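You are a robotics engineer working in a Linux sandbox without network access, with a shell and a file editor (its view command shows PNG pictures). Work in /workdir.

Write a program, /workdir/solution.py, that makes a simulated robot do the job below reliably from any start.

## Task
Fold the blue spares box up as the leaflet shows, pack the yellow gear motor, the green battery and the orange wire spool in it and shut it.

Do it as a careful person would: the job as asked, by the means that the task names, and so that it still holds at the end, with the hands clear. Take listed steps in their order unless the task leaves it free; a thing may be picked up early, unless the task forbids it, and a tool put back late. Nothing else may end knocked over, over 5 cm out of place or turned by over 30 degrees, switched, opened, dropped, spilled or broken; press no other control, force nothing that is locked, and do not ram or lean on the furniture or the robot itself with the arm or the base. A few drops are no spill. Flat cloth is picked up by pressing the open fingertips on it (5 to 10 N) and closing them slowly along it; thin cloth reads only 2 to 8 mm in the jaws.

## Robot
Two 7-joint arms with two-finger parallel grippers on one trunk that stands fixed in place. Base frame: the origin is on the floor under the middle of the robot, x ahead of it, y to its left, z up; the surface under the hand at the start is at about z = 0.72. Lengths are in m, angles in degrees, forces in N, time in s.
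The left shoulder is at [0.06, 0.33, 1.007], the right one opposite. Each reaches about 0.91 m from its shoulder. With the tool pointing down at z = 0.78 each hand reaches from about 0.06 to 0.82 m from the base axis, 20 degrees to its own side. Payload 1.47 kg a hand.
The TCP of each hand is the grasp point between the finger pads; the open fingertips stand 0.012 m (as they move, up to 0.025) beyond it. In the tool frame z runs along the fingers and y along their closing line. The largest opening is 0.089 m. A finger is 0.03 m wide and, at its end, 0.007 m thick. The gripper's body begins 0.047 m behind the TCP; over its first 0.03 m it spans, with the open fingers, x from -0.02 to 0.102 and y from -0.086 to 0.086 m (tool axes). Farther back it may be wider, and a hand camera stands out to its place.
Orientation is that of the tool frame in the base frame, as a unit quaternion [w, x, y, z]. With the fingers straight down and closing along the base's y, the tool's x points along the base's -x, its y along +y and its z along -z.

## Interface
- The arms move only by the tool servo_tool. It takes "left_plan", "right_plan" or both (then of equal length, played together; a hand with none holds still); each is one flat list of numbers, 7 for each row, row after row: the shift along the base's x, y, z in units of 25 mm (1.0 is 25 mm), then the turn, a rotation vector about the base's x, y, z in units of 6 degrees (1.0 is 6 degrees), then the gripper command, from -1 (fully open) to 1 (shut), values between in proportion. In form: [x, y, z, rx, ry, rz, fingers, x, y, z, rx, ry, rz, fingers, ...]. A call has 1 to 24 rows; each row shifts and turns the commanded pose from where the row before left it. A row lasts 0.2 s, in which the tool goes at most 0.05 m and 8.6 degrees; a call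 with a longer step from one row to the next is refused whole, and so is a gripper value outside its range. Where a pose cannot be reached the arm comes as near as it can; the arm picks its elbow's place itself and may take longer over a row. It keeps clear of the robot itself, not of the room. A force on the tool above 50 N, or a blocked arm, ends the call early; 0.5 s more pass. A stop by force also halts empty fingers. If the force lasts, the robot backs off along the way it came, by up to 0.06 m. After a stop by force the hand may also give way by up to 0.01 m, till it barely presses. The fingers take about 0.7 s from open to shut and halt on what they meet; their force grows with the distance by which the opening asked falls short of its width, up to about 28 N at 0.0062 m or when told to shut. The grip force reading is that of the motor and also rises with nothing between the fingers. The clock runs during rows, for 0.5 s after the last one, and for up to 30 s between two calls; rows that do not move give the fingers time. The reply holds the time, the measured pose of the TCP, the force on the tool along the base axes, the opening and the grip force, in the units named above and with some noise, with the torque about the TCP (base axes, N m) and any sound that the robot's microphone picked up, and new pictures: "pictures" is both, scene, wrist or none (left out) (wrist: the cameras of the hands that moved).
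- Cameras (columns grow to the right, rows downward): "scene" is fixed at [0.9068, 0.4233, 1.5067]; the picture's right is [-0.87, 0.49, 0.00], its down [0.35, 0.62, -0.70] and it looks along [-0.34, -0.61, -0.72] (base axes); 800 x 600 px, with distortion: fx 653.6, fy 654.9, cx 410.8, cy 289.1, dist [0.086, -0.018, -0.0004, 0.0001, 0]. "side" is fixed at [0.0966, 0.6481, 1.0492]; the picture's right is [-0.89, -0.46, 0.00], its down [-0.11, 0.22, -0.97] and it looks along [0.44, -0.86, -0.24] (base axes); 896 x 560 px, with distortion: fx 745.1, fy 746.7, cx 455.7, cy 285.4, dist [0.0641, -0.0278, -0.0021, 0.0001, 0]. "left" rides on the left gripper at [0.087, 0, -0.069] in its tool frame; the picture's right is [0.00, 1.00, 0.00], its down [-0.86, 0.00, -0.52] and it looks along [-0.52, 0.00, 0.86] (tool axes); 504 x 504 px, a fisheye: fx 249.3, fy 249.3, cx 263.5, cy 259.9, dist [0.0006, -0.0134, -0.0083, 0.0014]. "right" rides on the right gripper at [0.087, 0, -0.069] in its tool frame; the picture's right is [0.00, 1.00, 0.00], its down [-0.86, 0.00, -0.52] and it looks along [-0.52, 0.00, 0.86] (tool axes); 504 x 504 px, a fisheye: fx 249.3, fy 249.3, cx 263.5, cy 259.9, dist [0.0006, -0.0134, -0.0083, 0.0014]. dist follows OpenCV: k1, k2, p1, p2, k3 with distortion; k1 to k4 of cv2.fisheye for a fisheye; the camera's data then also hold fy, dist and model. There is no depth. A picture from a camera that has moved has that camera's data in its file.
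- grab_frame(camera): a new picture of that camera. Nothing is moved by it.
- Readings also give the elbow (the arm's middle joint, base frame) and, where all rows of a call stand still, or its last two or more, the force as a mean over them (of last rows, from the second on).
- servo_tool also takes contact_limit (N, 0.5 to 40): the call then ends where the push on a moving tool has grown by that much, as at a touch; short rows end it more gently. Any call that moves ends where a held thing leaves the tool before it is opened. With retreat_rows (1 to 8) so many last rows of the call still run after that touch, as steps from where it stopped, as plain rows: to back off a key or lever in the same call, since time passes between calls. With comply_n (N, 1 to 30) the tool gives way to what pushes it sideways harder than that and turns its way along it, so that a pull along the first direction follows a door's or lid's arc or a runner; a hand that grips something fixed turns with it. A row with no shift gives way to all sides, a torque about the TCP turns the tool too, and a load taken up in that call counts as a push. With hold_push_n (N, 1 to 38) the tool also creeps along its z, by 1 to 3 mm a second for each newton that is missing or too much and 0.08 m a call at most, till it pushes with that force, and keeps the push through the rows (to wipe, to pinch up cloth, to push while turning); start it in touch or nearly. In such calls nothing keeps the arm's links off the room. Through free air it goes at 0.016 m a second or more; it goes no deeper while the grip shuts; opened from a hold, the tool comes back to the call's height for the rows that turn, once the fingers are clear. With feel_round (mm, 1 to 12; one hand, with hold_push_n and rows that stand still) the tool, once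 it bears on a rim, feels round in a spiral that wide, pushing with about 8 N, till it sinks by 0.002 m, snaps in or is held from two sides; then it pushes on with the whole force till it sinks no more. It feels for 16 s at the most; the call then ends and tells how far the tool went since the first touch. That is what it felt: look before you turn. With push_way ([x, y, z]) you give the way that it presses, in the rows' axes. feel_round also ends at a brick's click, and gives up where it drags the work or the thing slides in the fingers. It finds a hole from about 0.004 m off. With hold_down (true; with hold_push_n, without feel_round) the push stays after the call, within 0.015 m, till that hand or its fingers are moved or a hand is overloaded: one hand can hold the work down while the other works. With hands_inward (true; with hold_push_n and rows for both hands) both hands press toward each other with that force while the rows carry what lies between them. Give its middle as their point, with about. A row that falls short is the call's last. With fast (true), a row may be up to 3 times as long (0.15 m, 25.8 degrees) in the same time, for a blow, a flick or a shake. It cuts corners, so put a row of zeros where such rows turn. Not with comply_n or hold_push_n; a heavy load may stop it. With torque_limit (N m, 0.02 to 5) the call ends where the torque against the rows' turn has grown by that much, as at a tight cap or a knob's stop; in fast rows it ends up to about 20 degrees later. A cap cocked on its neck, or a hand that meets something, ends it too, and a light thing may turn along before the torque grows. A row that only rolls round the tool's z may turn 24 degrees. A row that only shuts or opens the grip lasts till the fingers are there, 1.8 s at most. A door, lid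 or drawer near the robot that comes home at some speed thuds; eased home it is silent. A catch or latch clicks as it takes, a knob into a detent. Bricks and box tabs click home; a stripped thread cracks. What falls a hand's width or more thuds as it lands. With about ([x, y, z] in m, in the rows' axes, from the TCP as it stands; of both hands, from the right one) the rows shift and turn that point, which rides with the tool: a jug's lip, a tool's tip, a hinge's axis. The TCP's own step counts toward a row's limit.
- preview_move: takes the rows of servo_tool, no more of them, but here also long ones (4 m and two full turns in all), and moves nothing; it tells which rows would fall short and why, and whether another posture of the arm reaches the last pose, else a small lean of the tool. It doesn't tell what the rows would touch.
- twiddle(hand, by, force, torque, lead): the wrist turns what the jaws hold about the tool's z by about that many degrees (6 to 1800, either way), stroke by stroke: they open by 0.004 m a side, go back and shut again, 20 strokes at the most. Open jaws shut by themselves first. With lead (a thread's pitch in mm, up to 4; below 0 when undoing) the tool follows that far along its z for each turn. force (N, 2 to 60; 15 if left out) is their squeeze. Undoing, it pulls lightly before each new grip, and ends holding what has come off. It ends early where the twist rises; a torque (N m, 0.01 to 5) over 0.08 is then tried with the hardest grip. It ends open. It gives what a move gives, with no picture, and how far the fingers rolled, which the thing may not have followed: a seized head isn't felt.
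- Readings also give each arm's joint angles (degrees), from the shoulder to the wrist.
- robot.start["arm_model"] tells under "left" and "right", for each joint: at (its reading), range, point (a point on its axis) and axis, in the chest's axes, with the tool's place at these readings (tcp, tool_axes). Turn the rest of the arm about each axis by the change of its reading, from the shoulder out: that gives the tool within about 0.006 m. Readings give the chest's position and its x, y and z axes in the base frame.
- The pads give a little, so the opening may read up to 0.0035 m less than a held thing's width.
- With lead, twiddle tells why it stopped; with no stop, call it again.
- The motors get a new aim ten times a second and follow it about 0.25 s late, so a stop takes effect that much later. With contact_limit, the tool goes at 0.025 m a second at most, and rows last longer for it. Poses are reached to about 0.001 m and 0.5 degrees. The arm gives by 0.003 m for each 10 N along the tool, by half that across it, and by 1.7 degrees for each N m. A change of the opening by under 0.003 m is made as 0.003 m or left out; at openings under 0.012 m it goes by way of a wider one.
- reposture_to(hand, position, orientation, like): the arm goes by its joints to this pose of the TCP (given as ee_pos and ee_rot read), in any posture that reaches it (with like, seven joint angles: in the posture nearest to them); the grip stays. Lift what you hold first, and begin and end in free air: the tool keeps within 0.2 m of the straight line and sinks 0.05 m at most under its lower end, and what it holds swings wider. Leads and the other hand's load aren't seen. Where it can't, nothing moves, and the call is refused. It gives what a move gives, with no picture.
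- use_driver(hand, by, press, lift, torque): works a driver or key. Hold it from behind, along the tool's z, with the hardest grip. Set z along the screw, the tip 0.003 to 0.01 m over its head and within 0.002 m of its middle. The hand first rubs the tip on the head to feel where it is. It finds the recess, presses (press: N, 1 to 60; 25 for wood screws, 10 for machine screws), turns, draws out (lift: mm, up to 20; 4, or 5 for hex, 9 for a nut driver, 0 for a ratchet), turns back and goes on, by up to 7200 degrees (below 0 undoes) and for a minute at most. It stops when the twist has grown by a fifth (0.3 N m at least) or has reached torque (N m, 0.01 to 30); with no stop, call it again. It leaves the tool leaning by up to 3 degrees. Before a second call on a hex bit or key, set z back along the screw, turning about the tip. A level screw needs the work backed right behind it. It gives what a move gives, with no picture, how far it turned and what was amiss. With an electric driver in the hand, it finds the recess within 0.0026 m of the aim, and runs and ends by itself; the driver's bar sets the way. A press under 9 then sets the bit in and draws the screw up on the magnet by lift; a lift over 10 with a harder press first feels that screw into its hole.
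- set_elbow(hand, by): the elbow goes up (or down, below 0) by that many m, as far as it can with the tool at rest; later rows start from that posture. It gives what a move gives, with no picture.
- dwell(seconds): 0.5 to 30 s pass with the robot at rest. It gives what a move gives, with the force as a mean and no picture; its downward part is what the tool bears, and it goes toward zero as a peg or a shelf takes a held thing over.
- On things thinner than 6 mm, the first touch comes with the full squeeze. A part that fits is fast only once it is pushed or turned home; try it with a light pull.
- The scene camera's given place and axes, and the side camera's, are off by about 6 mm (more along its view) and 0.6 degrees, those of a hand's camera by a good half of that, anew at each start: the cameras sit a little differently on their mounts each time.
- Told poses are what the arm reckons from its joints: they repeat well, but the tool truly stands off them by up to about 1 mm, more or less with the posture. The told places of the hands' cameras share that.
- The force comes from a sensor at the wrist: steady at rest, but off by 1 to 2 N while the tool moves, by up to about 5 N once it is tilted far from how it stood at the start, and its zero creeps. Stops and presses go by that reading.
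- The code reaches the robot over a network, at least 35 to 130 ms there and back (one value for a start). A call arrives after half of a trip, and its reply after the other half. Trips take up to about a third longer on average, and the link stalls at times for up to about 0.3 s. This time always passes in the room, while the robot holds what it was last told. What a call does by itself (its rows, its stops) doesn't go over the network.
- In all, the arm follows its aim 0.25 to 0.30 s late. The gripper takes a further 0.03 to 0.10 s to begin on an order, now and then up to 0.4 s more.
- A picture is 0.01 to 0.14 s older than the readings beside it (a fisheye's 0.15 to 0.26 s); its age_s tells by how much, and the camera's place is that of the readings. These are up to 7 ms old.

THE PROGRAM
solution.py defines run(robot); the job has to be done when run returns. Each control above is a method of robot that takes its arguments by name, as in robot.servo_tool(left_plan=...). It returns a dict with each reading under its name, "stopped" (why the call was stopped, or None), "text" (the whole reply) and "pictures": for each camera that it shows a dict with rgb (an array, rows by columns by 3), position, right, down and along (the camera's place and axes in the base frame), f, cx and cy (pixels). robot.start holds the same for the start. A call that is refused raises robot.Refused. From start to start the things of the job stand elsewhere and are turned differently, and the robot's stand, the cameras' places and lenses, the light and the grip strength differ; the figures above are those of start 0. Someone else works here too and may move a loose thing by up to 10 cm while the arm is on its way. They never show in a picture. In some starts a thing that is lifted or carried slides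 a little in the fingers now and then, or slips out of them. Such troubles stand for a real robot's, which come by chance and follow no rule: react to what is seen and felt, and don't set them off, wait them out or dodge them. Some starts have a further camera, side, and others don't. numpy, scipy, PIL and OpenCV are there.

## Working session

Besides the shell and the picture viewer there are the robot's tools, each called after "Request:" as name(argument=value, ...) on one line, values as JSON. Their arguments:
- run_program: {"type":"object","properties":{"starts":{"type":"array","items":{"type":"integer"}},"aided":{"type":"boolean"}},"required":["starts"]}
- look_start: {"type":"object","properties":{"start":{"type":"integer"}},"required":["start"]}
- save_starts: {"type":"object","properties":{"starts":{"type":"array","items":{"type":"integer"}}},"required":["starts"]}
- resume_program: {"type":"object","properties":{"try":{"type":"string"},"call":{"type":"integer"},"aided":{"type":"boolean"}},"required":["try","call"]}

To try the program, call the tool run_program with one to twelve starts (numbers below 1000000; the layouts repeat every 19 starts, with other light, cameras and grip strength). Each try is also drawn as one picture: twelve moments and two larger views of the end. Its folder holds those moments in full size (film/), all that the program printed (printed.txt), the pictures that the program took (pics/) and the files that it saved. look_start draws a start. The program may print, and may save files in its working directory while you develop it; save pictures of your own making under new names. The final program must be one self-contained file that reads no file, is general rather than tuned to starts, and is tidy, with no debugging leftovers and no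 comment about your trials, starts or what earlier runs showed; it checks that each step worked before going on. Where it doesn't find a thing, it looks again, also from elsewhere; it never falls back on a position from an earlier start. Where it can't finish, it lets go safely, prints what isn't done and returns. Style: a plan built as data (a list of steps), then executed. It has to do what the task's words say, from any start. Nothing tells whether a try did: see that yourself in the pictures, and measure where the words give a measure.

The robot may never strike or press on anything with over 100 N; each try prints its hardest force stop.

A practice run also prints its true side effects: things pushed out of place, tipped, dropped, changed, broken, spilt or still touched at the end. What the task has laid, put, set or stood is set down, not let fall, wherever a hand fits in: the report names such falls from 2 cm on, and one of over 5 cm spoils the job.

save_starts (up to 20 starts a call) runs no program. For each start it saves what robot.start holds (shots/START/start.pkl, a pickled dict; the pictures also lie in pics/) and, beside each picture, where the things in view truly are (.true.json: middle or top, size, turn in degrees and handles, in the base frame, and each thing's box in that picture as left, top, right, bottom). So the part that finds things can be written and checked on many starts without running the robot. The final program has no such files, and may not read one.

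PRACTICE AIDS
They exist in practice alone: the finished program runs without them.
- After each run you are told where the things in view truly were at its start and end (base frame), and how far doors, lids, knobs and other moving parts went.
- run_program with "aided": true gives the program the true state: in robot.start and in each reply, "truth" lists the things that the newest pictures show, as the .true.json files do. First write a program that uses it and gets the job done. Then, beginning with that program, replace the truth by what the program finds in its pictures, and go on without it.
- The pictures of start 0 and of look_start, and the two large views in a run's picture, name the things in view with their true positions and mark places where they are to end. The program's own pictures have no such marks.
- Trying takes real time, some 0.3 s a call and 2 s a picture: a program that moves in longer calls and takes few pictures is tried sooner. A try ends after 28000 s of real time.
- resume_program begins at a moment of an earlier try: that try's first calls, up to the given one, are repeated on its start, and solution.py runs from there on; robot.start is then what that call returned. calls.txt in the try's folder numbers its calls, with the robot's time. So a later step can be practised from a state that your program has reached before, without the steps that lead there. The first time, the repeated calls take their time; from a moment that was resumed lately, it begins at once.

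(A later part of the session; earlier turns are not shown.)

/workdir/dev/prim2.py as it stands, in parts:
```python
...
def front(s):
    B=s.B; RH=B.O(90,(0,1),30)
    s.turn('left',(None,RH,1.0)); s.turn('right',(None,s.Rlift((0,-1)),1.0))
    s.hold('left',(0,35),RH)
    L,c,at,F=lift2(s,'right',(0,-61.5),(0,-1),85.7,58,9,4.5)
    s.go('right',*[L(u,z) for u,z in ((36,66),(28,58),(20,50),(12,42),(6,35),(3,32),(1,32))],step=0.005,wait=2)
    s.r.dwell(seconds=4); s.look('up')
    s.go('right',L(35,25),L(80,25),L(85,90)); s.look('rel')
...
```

```bash
cd /workdir
for s in 8 5 2 18 0 12; do echo "== $s"; grep -v "over \|slide None" runs/052_start$s/log.txt | sed -E 's/ +/ /g' | sed -E 's/ (LS|RS|LFE|RFE|FW|WT|IW) [-0-9]+\/[-0-9]+\??//g' | awk '/fold the back wall/{f=1} f' | cut -c1-170 | head -16; done
```

```text
== 8
 372 625 STEP fold the back wall up
 372 625 slide ((1, 'left', 1), 22, array([ 405.8, 318.7, 720.1, -165.6]), array([1. , 0.9, 0.9, 0.7, 1. , 1. , 0.6, 0.3, 0.5, 0.3])) 3.6s
 389 658 look [ 407.2 316.9 720.1 -165.9] err[-0.6 -0.7 0.1 -0. ] [572 4] LBE 84/87? RBE 89/89?
 399 672 crew right merit [1.] hold F [-0.1 -1.1 24. ]
 435 726 look [ 407.7 318.9 720.1 -165.2] err[-0.4 0.4 0.1 -0.2] [341 82] LBE 84/87? RBE 91/89? BW 42/9? lid 12/62
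 435 726 STEP lay the lid back
 445 742 crew right merit [0.9] hold F [ 0.4 -0.9 23. ]
 456 754 look [ 408.2 319. 720.1 -165.3] err[-1.1 0.6 0.1 -0.2] [286 91] BW 42/9? lid 13/62 LBE 84/87? RBE 92/89?
 456 754 PRINT lay the lid back: the box is not where it was
 464 761 look [ 408. 319.5 720.1 -165.4] err[-1.1 0. 0.1 -0.2] [285 89] BW 42/9? lid 13/62 LBE 84/87? RBE 94/89?
 464 761 PRINT lay the lid back: the box is not where it was
 474 782 crew right merit [0.9] hold F [ 0.4 -0.8 23.5]
 485 794 look [ 408.1 319.3 720.1 -165.3] err[-1.1 0.2 0.1 -0.1] [276 88] BW 41/9? lid 14/62 LBE 84/87? RBE 96/89?
 485 794 PRINT lay the lid back: the box is not where it was
 495 813 crew right flip merit [0.8] hold F [ 1.1 -0.6 23.7]
 506 826 look [ 408.4 319.4 720.1 -165.3] err[-1.4 0.2 0.1 -0.1] [257 84] BW 40/9? lid 15/62 LBE 84/87? RBE 97/89?
== 5
 339 564 STEP fold the back wall up
 349 580 crew left merit [1.] hold F [-0.8 0.1 24.5]
 387 639 look [474.9 151.3 720.6 -14.4] err[2.8 0.6 0.6 0.1] [432 69] BW 50/41? lid -3/14 LBE 91/89? RBE 86/90?
 387 639 STEP lay the lid back
 397 656 crew left flip merit [0.9] hold F [-0.3 0.8 24.1]
 413 688 look [475.2 151.5 720.6 -14.5] err[ 2.2 -0.3 0.6 -0.1] [674 48] BW 6/7? lid 8/5 LBE 93/89? RBE 84/90?
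 413 688 STEP fold the right wing
 413 688 slide ((0, 'left', 1), 24, array([595.2, 271.5, 720.6, 165.5]), array([-0.1, -0.2, -0. , -0.7, 1. , 0.8, -0.7, -0.5])) 1.8s
 430 720 look [595.4 265.5 720.6 164.8] err[-2.5 0.1 0.6 -0.4] [688 3] BW 5/8? lid 11/6 LBE 96/88? RBE 83/90
 440 735 crew left merit [-0.1] hold F [-0.5 0.7 31.5]
 452 750 look [595.6 265.9 720.6 164.8] err[-1.9 0.4 0.6 -0. ] [686 8] BW 5/9? lid 13/6 LBE 97/88? RBE 82/90 RW 2/0
 452 750 PRINT fold the right wing: the box is not where it was
 462 767 crew left merit [-0.1] hold F [ 0.8 1.3 32.4]
 474 783 look [596.2 266.3 720.6 164.8] err[-2.3 -0.1 0.6 -0.1] [681 5] BW 7/10? lid 11/6 LBE 97/88? RBE 81/90 RW 1/0
 474 783 PRINT fold the right wing: the box is not where it was
 484 799 crew left merit [-0.1] hold F [ 0.5 1.7 31.9]
== 2
 361 619 STEP fold the back wall up
 361 619 slide ((0, 'left', 0), 6, array([606.9, 73.8, 720. , 25. ]), array([0.8, 1. , 0.7, 0.7, 0.8, 1. , 1. , 1. , 1. , 0.5])) 2.7s
 377 651 look [599.2 87.5 720. 25.2] err[-1.2 0.2 0. -0.2] [729 0] RBE 95/91? LBE 86/87
 387 667 crew left merit [0.8] hold F [ 0.6 -1.2 22.2]
 437 742 PRINT Stopped because the box is not to be made out. Not done: fold the back wall up; lay the lid back; fold the right wing; fold the left wing; fold the tuck; s
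 437 742 END real 1441
== 18
 456 793 STEP fold the back wall up
 466 809 crew left merit [0.5] hold F [-1.2 1.8 24. ]
 478 824 look [437.1 270.4 720.3 16.1] err[ 0.4 -1.9 0.3 0.2] [741 1] RBE 90/90? LBE 82/88? BW -0/0? lid 1/-0
 478 824 PRINT fold the back wall up: the box is not where it was
 488 841 crew left flip merit [0.5] hold F [ 1.4 -0.6 22.4]
 535 908 PRINT Stopped because the box is not to be made out. Not done: fold the back wall up; lay the lid back; fold the right wing; fold the left wing; fold the tuck; s
 535 908 END real 1789
== 0
 354 615 STEP fold the back wall up
 364 630 crew left merit [0.6] hold F [ 0.5 -0.1 24.4]
 397 678 look [529.6 97.5 720.4 15.1] err[ 0.9 -3.5 0.4 -0.2] [670 11] BW 4/6? lid 9/6 RBE 82/91? LBE 84/90
 397 678 PRINT fold the back wall up: the fingers slipped off the edge of the flap
 407 693 crew left flip merit [0.6] hold F [ 0.8 0.8 24.6]
 422 712 look [530.3 98. 720.4 14.9] err[ 0.5 -3.4 0.4 -0.2] [682 13] BW 4/6? lid 9/6 RBE 81/91? LBE 83/90?
 422 712 PRINT fold the back wall up: something is in the way
 422 712 slide ((0, 'left', 0), 6, array([530.3, -22. , 720.4, -0.1]), array([1. , 1. , 1. , 0.5, 1. , 1. , 1. , 1. , 1. , 0.8])) 3.9s
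 438 743 look [531. -21.3 720.4 -0. ] err[ 0.8 -3.1 0.4 0.2] [753 5] BW 3/6? lid 10/6 RBE 80/91? LBE 81/90
 448 758 crew left merit [1.] hold F [ 0.7 0.4 24.2]
 463 780 look [531.7 -20.8 720.4 -0.1] err[ 1. -3.1 0.4 -0.3] [757 5] BW 3/6? lid 10/6 RBE 79/91? LBE 79/90
 463 780 PRINT fold the back wall up: something is in the way
 473 795 crew left flip merit [1.] hold F [ 0.4 0.2 24.4]
 487 815 look [532.6 -20.3 720.4 -0.1] err[ 0.7 -3.1 0.4 -0.1] [774 4] BW 3/6? lid 10/6 RBE 78/91? LBE 77/90
 487 815 PRINT fold the back wall up: something is in the way
 487 815 PRINT Stopped because something is in the way. Not done: fold the back wall up; lay the lid back; fold the right wing; fold the left wing; fold the tuck; stand t
== 12
 393 687 STEP fold the back wall up
 393 687 slide ((1, 'left', 1), 22, array([ 413.2, 282.3, 720.2, -158.4]), array([1. , 1. , 0.8, 1. , 1. , 0.8, 0.7, 0.7, 0.5, 0.8])) 4.2s
 410 721 look [ 413.9 281.6 720.2 -158.7] err[-0.6 -1.5 0.2 -0.3] [638 39] RBE 89/89? LBE 85/90?
 420 736 crew right merit [1.] hold F [-0.7 0.3 25.4]
 458 794 look [ 413.9 280.9 720.2 -158.7] err[-0.5 -0.4 0.2 -0.1] [456 40] RBE 91/90? LBE 85/90 BW 42/42? lid 18/18
 458 794 STEP lay the lid back
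 468 810 crew right flip merit [1.] hold F [-0.2 0.5 24.6]
 483 842 look [ 412.8 282.1 720.2 -158.4] err[-0. -1.9 0.2 0.2] [622 14] RBE 89/90? LBE 84/90? BW 5/7? lid 9/6
 483 842 STEP fold the right wing
 483 842 slide ((0, 'right', 0), 20, array([412.8, 42.1, 720.2, -8.4]), array([-0.1, -0.1, -0.3, 1. , 1. , 1. , 1. , 0.5])) 2.2s
 499 870 look [413. 43.2 720.2 -8.6] err[ 0.5 -0.4 0.2 0.3] [484 12] RBE 88/89? LBE 87/90? BW 5/8? lid 11/6
 509 885 crew right merit [-0.1] hold F [-1.2 -0.4 34.2]
 510 885 REFUSED reposture_to it found no way there; nothing moved
 517 892 look [413.1 43.2 720.2 -8.6] err[ 0.5 -0.4 0.2 0.3] [484 12] RBE 86/89? LBE 89/90? BW 5/8? lid 12/6 RW 1/0?
 517 892 PRINT fold the right wing: reposture_to was refused: it found no way there; nothing moved
 527 911 crew right flip merit [-0.1] hold F [-1.3 -0.6 34.5]
```

```bash
cd /workdir; for s in 8 5; do n=$(grep -m1 "STEP fold the back wall" runs/052_start$s/log.txt | awk '{print $1}'); m=$(grep -m1 "STEP lay" runs/052_start$s/log.txt | awk '{print $1}'); echo == $s; awk -v n=$n -v m=$m '$1>=n && $1<=m' runs/052_start$s/trace.txt | tail -22; done
```

```text
== 8
408 685.6 r 4 c-[189.7  -0.2   0.1] c+[219.7  -0.    1.1] F[ 3.8 -1.9  1.7] g0.0 
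409 687.0 r 4 c-[189.7  -0.2   0.1] c+[219.7  -0.1   1.3] F[ 8.1 -2.6  3.3] g0.0 
410 688.4 r 4 c-[189.4  -0.2   1.3] c+[219.4  -0.1   2.5] F[ 7.  -0.8 -0. ] g0.0 
411 689.8 r 4 c-[189.4   0.1   3.4] c+[219.4   0.2   4.6] F[ 8.5 -0.8 -0.1] g0.0 
412 691.2 r 4 c-[188.6   0.   17.3] c+[218.5   0.1  18.4] F[ 5.7 -0.6  0.2] g0.0 
413 692.5 r 4 c-[186.8   0.2  29.8] c+[216.8   0.3  30.8] F[ 4.1 -0.2  0.1] g0.0 
414 693.9 r 4 c-[183.9  -0.1  43. ] c+[213.9   0.1  44. ] F[3.2 0.  0.1] g0.0 
415 695.3 r 4 c-[180.5  -0.1  55.4] c+[210.5   0.1  56.4] F[ 3.4 -0.1  0.4] g0.0 
416 696.7 r 4 c-[176.1  -0.2  67.5] c+[206.1  -0.1  68.5] F[ 2.9 -0.1  0.4] g0.0 
417 698.1 r 4 c-[170.7   0.   79.4] c+[200.7   0.2  80.4] F[2.9 0.1 0.2] g0.0 
418 699.4 r 4 c-[164.5  -0.2  91.2] c+[194.5   0.   92.2] F[ 2.7 -0.2  0.5] g0.0 
419 700.8 r 4 c-[158.   -0.3 101.3] c+[188.   -0.  102.3] F[ 2.9 -0.6  0.6] g0.0 
420 702.2 r 4 c-[150.9  -0.  111.1] c+[180.9   0.2 112.1] F[1.7 0.4 0.1] g0.0 
421 703.6 r 4 c-[142.6  -0.2 121. ] c+[172.6   0.  122. ] F[ 2.2 -0.8  0.6] g0.0 
422 705.0 r 4 c-[133.4   0.  130.2] c+[163.3   0.3 131.2] F[1.6 0.5 0.3] g0.0 
423 706.3 r 4 c-[124.   -0.  138.3] c+[154.    0.1 139.3] F[ 1.9 -0.1  0.5] g0.0 
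424 707.9 r 5 c-[109.1   0.7 105.5] c+[135.1   0.9  90.6] F[-1.2  1.6 -0.8] g0.0 
425 713.3 r 24 c-[12.5  5.3 49.7] c+[34.5  5.7 29.4] F[25.3 -9.2 23.1] g0.0 
426 717.5 r 18 c-[174.1  -0.2  81.6] c+[196.4  -0.   61.6] F[-2.5  1.7 -0.8] g0.0 
427 718.7 r 3 c-[464.3  91.7 840.1] c+[470.   70.1 820.1] F[ 1.6  2.5 -0.7] g0.0 
428 719.6 l 2 c-[381.  312.5 739.8] c+[406.3 318.9 725. ] F[ 0.  -0.3 -0. ] g0.0 
429 721.2 l 5 c-[381.4 312.1 837.4] c+[406.6 318.5 822.5] F[ 0.1 -0.2 -0. ] g0.0 
== 5
360 596.4 l 3 c-[188.4  -0.1   0. ] c+[218.4   0.2   1.1] F[ 8.3 -1.1  0. ] g0.0 
361 597.8 l 4 c-[188.3   0.    3.3] c+[218.3   0.3   4.5] F[ 9.4 -0.5  0.1] g0.0 
362 599.2 l 4 c-[188.2  -0.2   5.5] c+[218.2   0.1   6.5] F[ 7.9 -0.2  0.1] g0.0 
363 600.7 l 4 c-[187.3  -0.1  18.3] c+[217.3   0.2  19.3] F[ 6.2 -0.3  0.3] g0.0 
364 602.1 l 4 c-[185.5   0.   30.3] c+[215.5   0.2  31.2] F[ 3.5 -0.1  0.2] g0.0 
365 603.5 l 4 c-[183.   -0.2  43.2] c+[213.   -0.   44.1] F[ 3.5 -0.   0.3] g0.0 
366 605.0 l 4 c-[179.5  -0.1  55.5] c+[209.5   0.1  56.4] F[ 3.5 -0.5  0.4] g0.0 
367 606.4 l 4 c-[175.2   0.2  67. ] c+[205.1   0.3  67.9] F[ 2.7 -0.   0.4] g0.0 
368 607.8 l 4 c-[170.2  -0.1  78.9] c+[200.1  -0.   79.8] F[2.9 0.6 0.4] g0.0 
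369 609.2 l 4 c-[164.1  -0.3  90.1] c+[194.1  -0.1  91. ] F[2.9 0.7 0.7] g0.0 
370 610.6 l 4 c-[157.4  -0.1 100.9] c+[187.4  -0.1 101.8] F[2.5 0.2 0.6] g0.0 
371 612.1 l 4 c-[150.4  -0.3 110.8] c+[180.4  -0.2 111.7] F[2.  0.5 0.4] g0.0 
372 613.5 l 4 c-[142.3  -0.4 120.5] c+[172.3  -0.3 121.4] F[ 2.6 -0.1  1.1] g0.0 
373 614.9 l 4 c-[133.6  -0.2 129.7] c+[163.6  -0.1 130.5] F[ 1.4 -0.4  0.3] g0.0 
374 616.3 l 4 c-[123.6  -0.6 137.6] c+[153.6  -0.5 138.5] F[1.8 0.7 1. ] g0.0 
375 617.9 l 5 c-[108.5  -1.2 106. ] c+[134.4  -1.1  91. ] F[ 0.4 -0.6 -0.2] g0.0 
376 623.4 l 24 c-[ 2.5 -1.5 41.9] c+[24.6 -1.5 21.7] F[ 4.4  2.9 11.4] g0.0 
377 627.6 l 18 c-[173.   -1.1  81.6] c+[195.4  -0.9  61.6] F[ 0.5  0.1 -0.1] g0.0 
378 628.8 l 3 c-[533.8 376.2 840.4] c+[539.4 397.8 820.4] F[-0.   0.5 -0.1] g0.0 
379 629.8 r 2 c-[473.  148.4 721.9] c+[459.8 170.8 736.9] F[-2.2 -3.9 10.7] g0.0 
380 631.5 r 5 c-[472.3 148.4 817.4] c+[459.3 170.9 832.4] F[ 0.2 -0.1  0.3] g0.0 
382 635.0 r 2 c-[472.  148.4 823.2] c+[459.  170.9 838.2] F[-0.3 -0.3  0.1] g0.0 
```

```bash
cd /workdir; awk '$1>=372 && $1<=390' runs/052_start0/trace.txt; echo; grep -B14 "PRINT fold the right side" runs/052_start18/log.txt | cut -c1-200; n=$(grep -m1 "PRINT fold the right side" runs/052_start18/log.txt | awk '{print $1}'); awk -v n=$n '$1>=n-32 && $1<=n-6' runs/052_start18/trace.txt; for s in 8 5 2 18 0 12; do echo "== $s"; grep "slide (\|crew\|>>\|!!\|survey" runs/052_start$s/log.txt | sed -E 's/ +/ /g; s/hold F.*//; s/array//g; s/, \(\[.*\]\), \(\[( ?[-0-9.]+).*/ ->\1/' | awk '{$1="";$2=""; printf "%s |",$0}' | sed 's/crew //g; s/merit //g; s/  / /g' | cut -c1-900; echo; done
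```

```text
372 643.5 l 4 c-[191.2  -0.   -0.1] c+[221.2  -0.2   0.8] F[1.1 0.2 1.7] g0.0 
373 644.9 l 4 c-[189.3   0.6   0.1] c+[219.3   0.6   1.1] F[3.3 0.6 0.5] g0.0 
374 646.3 l 4 c-[189.2   0.6   0.1] c+[219.2   0.6   1.3] F[8.6 0.7 1.2] g0.0 
375 647.8 l 4 c-[189.    0.7   2.1] c+[219.    0.7   3.3] F[8.6 0.2 0.1] g0.0 
376 649.2 l 4 c-[189.    0.4   4.6] c+[218.9   0.5   5.8] F[ 8.4  0.  -0. ] g0.0 
377 650.6 l 4 c-[187.9   0.5  17.7] c+[217.9   0.5  18.8] F[5.6 0.2 0.3] g0.0 
378 652.1 l 4 c-[186.1   0.7  30.5] c+[216.1   0.6  31.5] F[3.6 0.4 0. ] g0.0 
379 653.5 l 4 c-[183.6   0.3  43.5] c+[213.6   0.2  44.5] F[2.7 0.7 0. ] g0.0 
380 654.9 l 4 c-[180.2   0.4  55.3] c+[210.2   0.2  56.3] F[3.1 1.  0.3] g0.0 
381 656.4 l 4 c-[175.8   0.3  67.3] c+[205.8   0.2  68.3] F[3.  0.5 0.4] g0.0 
382 657.8 l 4 c-[170.6   0.2  78.9] c+[200.6   0.   79.9] F[3.6 0.6 0.5] g0.0 
383 659.2 l 4 c-[164.4   0.3  90.1] c+[194.4   0.2  91.1] F[2.5 0.4 0.3] g0.0 
384 660.6 l 4 c-[158.    0.5 100.9] c+[188.    0.3 101.8] F[1.5 0.8 0. ] g0.0 
385 662.1 l 4 c-[150.7   0.1 110.7] c+[180.7  -0.1 111.7] F[2.7 1.4 0.9] g0.0 
386 663.5 l 4 c-[142.1   0.1 120.8] c+[172.1   0.  121.8] F[2.6 0.3 1.2] g0.0 
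387 664.9 l 4 c-[133.4   0.3 129.3] c+[163.3   0.2 130.2] F[1.9 1.  0.6] g0.0 
388 666.4 l 4 c-[124.1   0.3 137.6] c+[154.1   0.2 138.5] F[ 0.   0.3 -0. ] g0.0 
389 667.4 r 2 c-[522.9 124.9 737.6] c+[529.7  99.8 722.6] F[-1.7 -3.1 10.5] g0.0 
390 669.0 r 5 c-[520.7 124.5 830.2] c+[527.5  99.5 815.2] F[0.4 0.3 0.1] g0.0 

  41    61 survey [393.3 273.9 720.3 -44.2] err[ 0.7 -2.2  0.3  0. ] [2733    4] edge 195.0 wall -490.0
  41    61 STEP fold the right side
  44    70   over left [-1.1 -0.3  0.2] err[-0.4 -2.6  0.3  0.4] [208   2] [-15 -13   3 153  38  53 140]
  51    81   crew right   merit [0.8] hold F [ 1.2 -0.6 28.9]
  54    85   over right [ 1.5  0.8 -0.1] err[ 1.1 -1.8  0.3  0.2] [217   0] [49 46  0 68 -1 65 94]
  79   121   look [392.6 275.2 720.3 -44.2] err[ 0.7 -1.8  0.3  0.1] [780   3] RS 8/8 RFE 0/-0 RBE 0/0?
  79   121 PRINT fold the right side: the fingers slipped off the edge of the flap
47 75.2 l 7 c-[-97.6  10.7   4.6] c+[-118.8  -10.5    4.7] F[-0.1  0.1  1.2] g0.0 STOP
48 76.7 l 4 c-[-97.8  10.6   3.3] c+[-119.   -10.6    3.3] F[-2.  -2.5 11.1] g0.0 
49 78.2 l 4 c-[-97.6  10.6   3. ] c+[-118.9  -10.6    2.9] F[-2.6 -2.8 21.6] g0.0 
50 79.7 l 4 c-[-97.4  10.9   3.1] c+[-118.6  -10.3    2.8] F[-0.4 -3.  29.6] g0.0 
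51 81.2 l 4 c-[-97.5  10.9   3.2] c+[-118.7  -10.3    2.9] F[ 1.2 -0.6 28.9] g0.0 
53 84.6 r 2 c-[ 48.1  -0.4 110. ] c+[ 78.1  -0.3 110.8] F[ 0.  -0.   0.1] g0.0 
55 86.0 r 3 c-[47.7 -0.1 56.2] c+[77.7 -0.2 57. ] F[ 0.  -0.1 -0. ] g0.0 
56 88.7 r 10 c-[48.  -0.1  4.8] c+[78.  -0.2  5.6] F[-0.   0.1 -0.3] g0.0 
57 89.8 r 2 c-[47.9 -0.1  5.1] c+[77.9 -0.2  5.9] F[-0.   0.2 -0.1] g0.0 
58 91.6 r 6 c-[48.2 -0.5 -0.2] c+[78.2 -0.6  0.6] F[ 0.1 -0.3 -0.1] g0.0 STOP
59 93.1 r 4 c-[42.6  0.5  0. ] c+[72.6  0.4  0.8] F[-0.2 -0.1  0.9] g0.0 
60 94.5 r 4 c-[39.3  0.2  0.3] c+[69.3  0.1  1.1] F[ 0.7 -0.4  0.2] g0.0 
61 96.0 r 4 c-[39.3  0.4  0.2] c+[69.3  0.2  1.2] F[ 3.6 -1.1  1.4] g0.0 
62 97.5 r 4 c-[39.2  0.4  0.2] c+[69.2  0.3  1.2] F[ 7.4 -0.5  0.4] g0.0 
63 99.0 r 4 c-[39.1  0.5  0.2] c+[69.   0.4  1.4] F[10.2 -2.3  2.2] g0.0 
64 100.3 r 3 c-[39.   0.6  0.3] c+[69.   0.4  1.5] F[11.2 -0.3  0.4] g0.0 
65 101.6 r 3 c-[38.9  0.7  0.3] c+[68.9  0.5  1.5] F[12.1 -1.4  0.8] g0.0 
66 103.0 r 4 c-[38.4  0.8  2.2] c+[68.4  0.6  3.5] F[12.1  0.6 -0.4] g0.0 
67 104.5 r 4 c-[38.   0.6  4.3] c+[68.   0.4  5.7] F[13.2  0.4 -0.8] g0.0 
68 106.0 r 4 c-[36.8  0.2 10.1] c+[66.8  0.  11.5] F[12.3  1.1 -1.1] g0.0 
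69 107.5 r 4 c-[34.4  0.5 17. ] c+[64.4  0.3 18.4] F[12.8 -1.3  0.7] g0.0 
70 109.0 r 4 c-[17.1 -0.5 22.4] c+[47.1 -0.5 23.2] F[-0.2 -0.3  0.2] g0.0 
71 110.6 r 4 c-[464.3 205.6 829.5] c+[485.9 184.8 830.2] F[-0.2 -0.1  0.2] g0.0 
72 111.7 l 2 c-[387.3 293.1 726. ] c+[357.3 292.8 725.9] F[-0.1 -0.   0.3] g0.0 
73 113.4 l 5 c-[388.  293.6 830.8] c+[358.  293.3 830.7] F[-0.2 -0.3 -0.1] g0.0 
== 8
 survey [361.3 38.1 720.1 -92. ] err[-0.4 -1.5 0.1 0.1] [2296 13] edge 195.0 wall -640.0 | left mirror [0.5] | slide ((0, 'right', 0), 12 -> 0.9 | left [0.9] | right mirror [0.9] | right flip [0.9] | left [1.] | slide ((0, 'right', 0), 20 ->0.9 | left mirror [0.9] | right [1.] | left mirror [0.8] | slide ((1, 'left', 1), 24 ->0.9 | right [0.9] | >> heard: click, click | slide ((1, 'left', 1), 22 ->1. | right [1.] | right [0.9] | right [0.9] | right flip [0.8] |

== 5
 survey [ 508. 159.9 720.6 -107. ] err[ 0.2 -0.2 0.6 -0.2] [2707 3] edge 345.0 wall -640.0 | left mirror [1.] | right [0.5] | right mirror [1.] | left flip [0.7] | right [0.8] | left mirror [1.] | right [1.] | left mirror [1.] | slide ((0, 'left', 0), 12 ->0.4 | right [0.4] | >> heard: click, click | left [1.] | left flip [0.9] | slide ((0, 'left', 1), 24 ->-0.1 | left [-0.1] | left [-0.1] | left [-0.1] | left [-0.1] |

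== 2
 survey [482.5 106.9 720. 53.8] err[-0.5 -0.7 0. 0.1] [2580 3] edge 295.0 wall -540.0 | left [1.] | slide ((0, 'left', 1), 8 ->0.7 | right mirror [0.8] | left mirror [0.7] | left [0.8] | left [0.6] | right flip mirror [0.8] | left [1.] | left mirror [1.] | slide ((0, 'left', 1), 10 ->0.9 | right [0.9] | >> heard: click, click | slide ((0, 'left', 0), 6 ->0.8 | left [0.8] |

== 18
 survey [393.3 273.9 720.3 -44.2] err[ 0.7 -2.2 0.3 0. ] [2733 4] edge 195.0 wall -490.0 | right [0.8] | right [0.8] | slide ((0, 'right', 0), 15 -> 0.5 | left mirror [0.5] | slide ((0, 'right', 0), 15 -> 0.8 | right flip mirror [0.8] | slide ((1, 'right', 0), 6 -> 1. | right flip [1.] | slide ((1, 'left', 0), 20 -> 1. | right [1.] | slide ((0, 'right', 0), 2 -> 0.9 | left mirror [0.9] | right [0.5] | left mirror [0.8] | slide ((1, 'left', 1), 26 -> 0.5 | right [0.5] | >> heard: click, click | left [0.5] | left flip [0.5] |

== 0
 survey [555.2 59.4 720.4 179.8] err[-0.5 -1.7 0.4 -0. ] [2771 2] edge 345.0 wall -640.0 | right [1.] | slide ((0, 'left', 1), 22 ->0.7 | right mirror [0.6] | right mirror [0.7] | right [0.7] | left [1.] | left mirror [0.7] | left [1.] | right mirror [1.] | slide ((0, 'left', 0), 4 ->0.9 | right [0.9] | >> heard: click, click | left [0.6] | left flip [0.6] | slide ((0, 'left', 0), 6 ->1. | left [1.] | left flip [1.] |

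== 12
 survey [337.8 115.2 720.2 -24.3] err[ 0.1 -2.1 0.2 -0.1] [2675 6] edge 190.0 wall -540.0 | left [0.6] | slide ((0, 'right', 0), 18 -> 0.8 | left mirror [0.8] | slide ((0, 'right', 0), 20 ->1. | right mirror [1.] | right flip [1.] | left [1.] | slide ((0, 'right', 0), 20 ->0.9 | left mirror [1.] | right [1.] | left mirror [0.9] | slide ((1, 'left', 1), 22 ->0.9 | right [0.9] | >> heard: click, click | slide ((1, 'left', 1), 22 ->1. | right [1.] | right flip [1.] | slide ((0, 'right', 0), 20 ->-0.1 | right [-0.1] | right flip [-0.1] | right [-0.1] | right flip [-0.1] |
```

```bash
cd /workdir && wc -l src/*.py dev/*.py && cat build.sh
```

```text
    83 src/a_geometry.py
    79 src/b_blank.py
   286 src/c_vision.py
   155 src/d_arms.py
   136 src/e_choosing.py
   207 src/f_job.py
   212 src/g_folding.py
   154 src/h_packing.py
    81 src/i_plan.py
    27 dev/cam.py
    17 dev/clear.py
    13 dev/crop.py
   104 dev/debug.py
    30 dev/e1.py
    17 dev/e10.py
    11 dev/e11.py
    15 dev/e12.py
    22 dev/e13.py
    23 dev/e14.py
    11 dev/e15.py
    15 dev/e16.py
    18 dev/e17.py
    18 dev/e18.py
     8 dev/e19.py
    36 dev/e2.py
    33 dev/e20.py
    19 dev/e21.py
    10 dev/e22.py
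     3 dev/e23.py
    11 dev/e24.py
    28 dev/e3.py
    16 dev/e4.py
     3 dev/e5.py
    36 dev/e6.py
    10 dev/e7.py
    16 dev/e8.py
    50 dev/e9.py
     6 dev/ed.py
    40 dev/f1.py
     8 dev/lay.py
   140 dev/lib0.py
   112 dev/prim.py
   142 dev/prim2.py
    14 dev/show.py
    24 dev/t1.py
    11 dev/t10.py
    11 dev/t11.py
    23 dev/t2.py
     5 dev/t3.py
    12 dev/t4.py
    11 dev/t5.py
     9 dev/t6.py
    27 dev/t7.py
    13 dev/t8.py
    17 dev/t9.py
    44 dev/vlib.py
  2682 total
#!/bin/bash
# ./build.sh            -> final program;  ./build.sh dev "STOP=...;..." -> with harness
cd /workdir; cat src/*.py > solution.py
if [ "$1" = dev ]; then echo -e "\nSTOP=None; MAXSTEPS=99; RESUME=None; TRACE=True\n$2" >> solution.py; cat dev/debug.py >> solution.py; fi
python3 -c "import ast;ast.parse(open('/workdir/solution.py').read())" && wc -l solution.py
```

```bash
cd /workdir && cat src/a_geometry.py src/b_blank.py
```

```text
"""Fold the blue spares box, pack the three parts into it and shut it.

Lengths are in mm and angles in degrees. A pose is a 4x4 matrix; a hand's pose is that of the
middle of its shut fingertips, with z along the fingers and x toward its camera.
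"""
import itertools
import re
from dataclasses import dataclass, field
from functools import partial

import cv2
import numpy as np
from scipy import ndimage
from scipy.spatial.transform import Rotation


class Setback(Exception):
    """A step did not go as it should."""


# ---------------------------------------------------------------- geometry

X, Y, Z = np.eye(3)
SAME = np.eye(4)
MIRROR_X = np.diag([-1.0, 1, 1, 1])
MIRROR_Y = np.diag([1.0, -1, 1, 1])
HALF_TURN = MIRROR_X @ MIRROR_Y
inv = np.linalg.inv


def cos(degrees):
    return np.cos(np.radians(degrees))


def sin(degrees):
    return np.sin(np.radians(degrees))


def bearing(x, y):
    return np.degrees(np.arctan2(y, x))


def wrap(degrees):
    return (degrees + 180) % 360 - 180


def norm(v):
    return np.linalg.norm(v, axis=-1)


def unit(v):
    return v / (norm(v)[..., None] + 1e-12)


def dot(a, b):
    return (a * b).sum(-1)


def shift(x=0.0, y=0.0, z=0.0):
    pose = np.eye(4)
    pose[:3, 3] = x, y, z
    return pose


def turn(axis, degrees=1.0, about=(0, 0, 0)):
    pose = np.eye(4)
    pose[:3, :3] = Rotation.from_rotvec(np.multiply(axis, degrees), degrees=True).as_matrix()
    pose[:3, 3] = about - pose[:3, :3] @ about
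    return pose


def carry(pose, points):
    """The points moved by a pose, or by each of a stack of poses."""
    return points @ np.swapaxes(pose[..., :3, :3], -1, -2) + pose[..., None, :3, 3]


def tool(at, camera=0, lean=0, toward=0, corner=0):
    """Fingers down with the camera on the bearing `camera` and the wrist leaning `toward` a bearing.

    The point of the fingertips that is `corner` along the tool's x lies `at` the given place.
    """
    down = np.diag([1.0, -1, -1, 1])
    return shift(*at) @ turn(Z, toward) @ turn(Y, lean) @ turn(Z, camera - toward) @ down @ shift(-corner)


# ---------------------------------------------------------------- the box

CARD = 3.0
WALL = 44.0


def both_halves(half):
    return half + [(-x, y) for x, y in half[::-1]]


def left_and_right(name, parent, crease, outward, outline):
    return {f'{side} {name}': (parent.format(side), (sign * crease[0], crease[1]), 90 - sign * (90 - outward),
                               [(sign * x, y) for x, y in outline])
            for side, sign in (('right', 1), ('left', -1))}


# The flat blank, with the origin under the middle of its base and y toward the lid. For each panel:
# the panel that it hangs on, a point on its crease, the bearing in which it lies from there, and its outline.
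PANELS = {
    'base': (None, (0, 0), 0, both_halves([(81.5, -61.5), (81.5, 61.5)])),
    **left_and_right('side', 'base', (81.5, 0), 0, [(81.5, -58.3), (121.5, -58.3), (121.5, 58.3), (81.5, 58.3)]),
    **left_and_right('front ear', '{} side', (81.5, -58.3), -90,
                     [(84.5, -58.3), (84.5, -108.5), (109.7, -108.5), (119.5, -88.5), (119.5, -58.3)]),
    **left_and_right('back ear', '{} side', (81.5, 58.3), 90,
                     [(84.5, 58.3), (84.5, 108.5), (109.7, 108.5), (119.5, 88.5), (119.5, 58.3)]),
    'front wall': ('base', (0, -61.5), -90, both_halves([(81.5, -61.5), (81.5, -102.5)])),
    'wall top': ('front wall', (0, -102.5), -90, both_halves([(78, -102.5), (78, -109.2)])),
    'inner wall': ('wall top', (0, -109.2), -90,
                   both_halves([(77.7, -109.2), (75.5, -145.7), (62, -145.7), (60, -148.5), (30, -148.5), (28, -145.7)])),
    'back wall': ('base', (0, 61.5), 90, both_halves([(80.5, 61.5), (80.5, 102.6)])),
    'lid': ('back wall', (0, 102.6), 90, both_halves([(77, 102.6), (77, 217)])),
    **left_and_right('wing', 'lid', (77, 159.4), 0,
                     [(77, 110.5), (91, 118), (102, 131), (109, 148), (109, 198), (77, 211)]),
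    'tuck': ('lid', (0, 215.5), 90, both_halves([(71.5, 215.5), (60.5, 249.7)])),
}


def panel_poses(shape):
    """Where each panel is, for the crease angles in `shape` (flat where it has none)."""
    poses = {None: SAME}
    for name, (parent, crease, outward, _) in PANELS.items():
        poses[name] = poses[parent] @ turn((sin(outward), -cos(outward), 0), shape.get(name, 0), (*crease, CARD / 2))
    return np.array([poses[name] for name in PANELS])


def trace(outline):
    """Points along a polygon, each with the direction of its edge."""
    corners, points = np.array(outline, float), []
    for a, b in zip(corners, np.roll(corners, -1, 0)):
        count = int(norm(b - a) / 5) + 1
        points += [(*(a + (b - a) * (k + 0.5) / count), *unit(b - a)) for k in range(count)]
    return np.array(points)


def sample_blank():
    """Points along the panels' outlines and points spread over the panels, each after its panel's index."""
    rim, faces = [], []
    for index, (_, _, _, outline) in enumerate(PANELS.values()):
        corners = np.float32(outline)
        rim += [(index, *point) for point in trace(outline)]
        grid = [np.linspace(low + 2, high - 2, int((high - low) / 16) + 2) for low, high in zip(corners.min(0), corners.max(0))]
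        faces += [(index, *point) for point in itertools.product(*grid)
                  if cv2.pointPolygonTest(corners, np.float32(point), False) >= 0]
    return np.array(rim), np.array(faces)


RIM, FACES = sample_blank()


def folded(shape, samples, height=CARD / 2):
    """The samples of the flat blank, at a height in the card, where they lie in a folded shape."""
    flat = np.c_[samples[:, 1:3], np.broadcast_to(height, len(samples)), np.ones(len(samples))]
    return np.einsum('nij,nj->ni', panel_poses(shape)[samples[:, 0].astype(int)], flat)[:, :3]


def hover_height(shape):
    return max(110, folded(shape, RIM)[:, 2].max() + 45)
```

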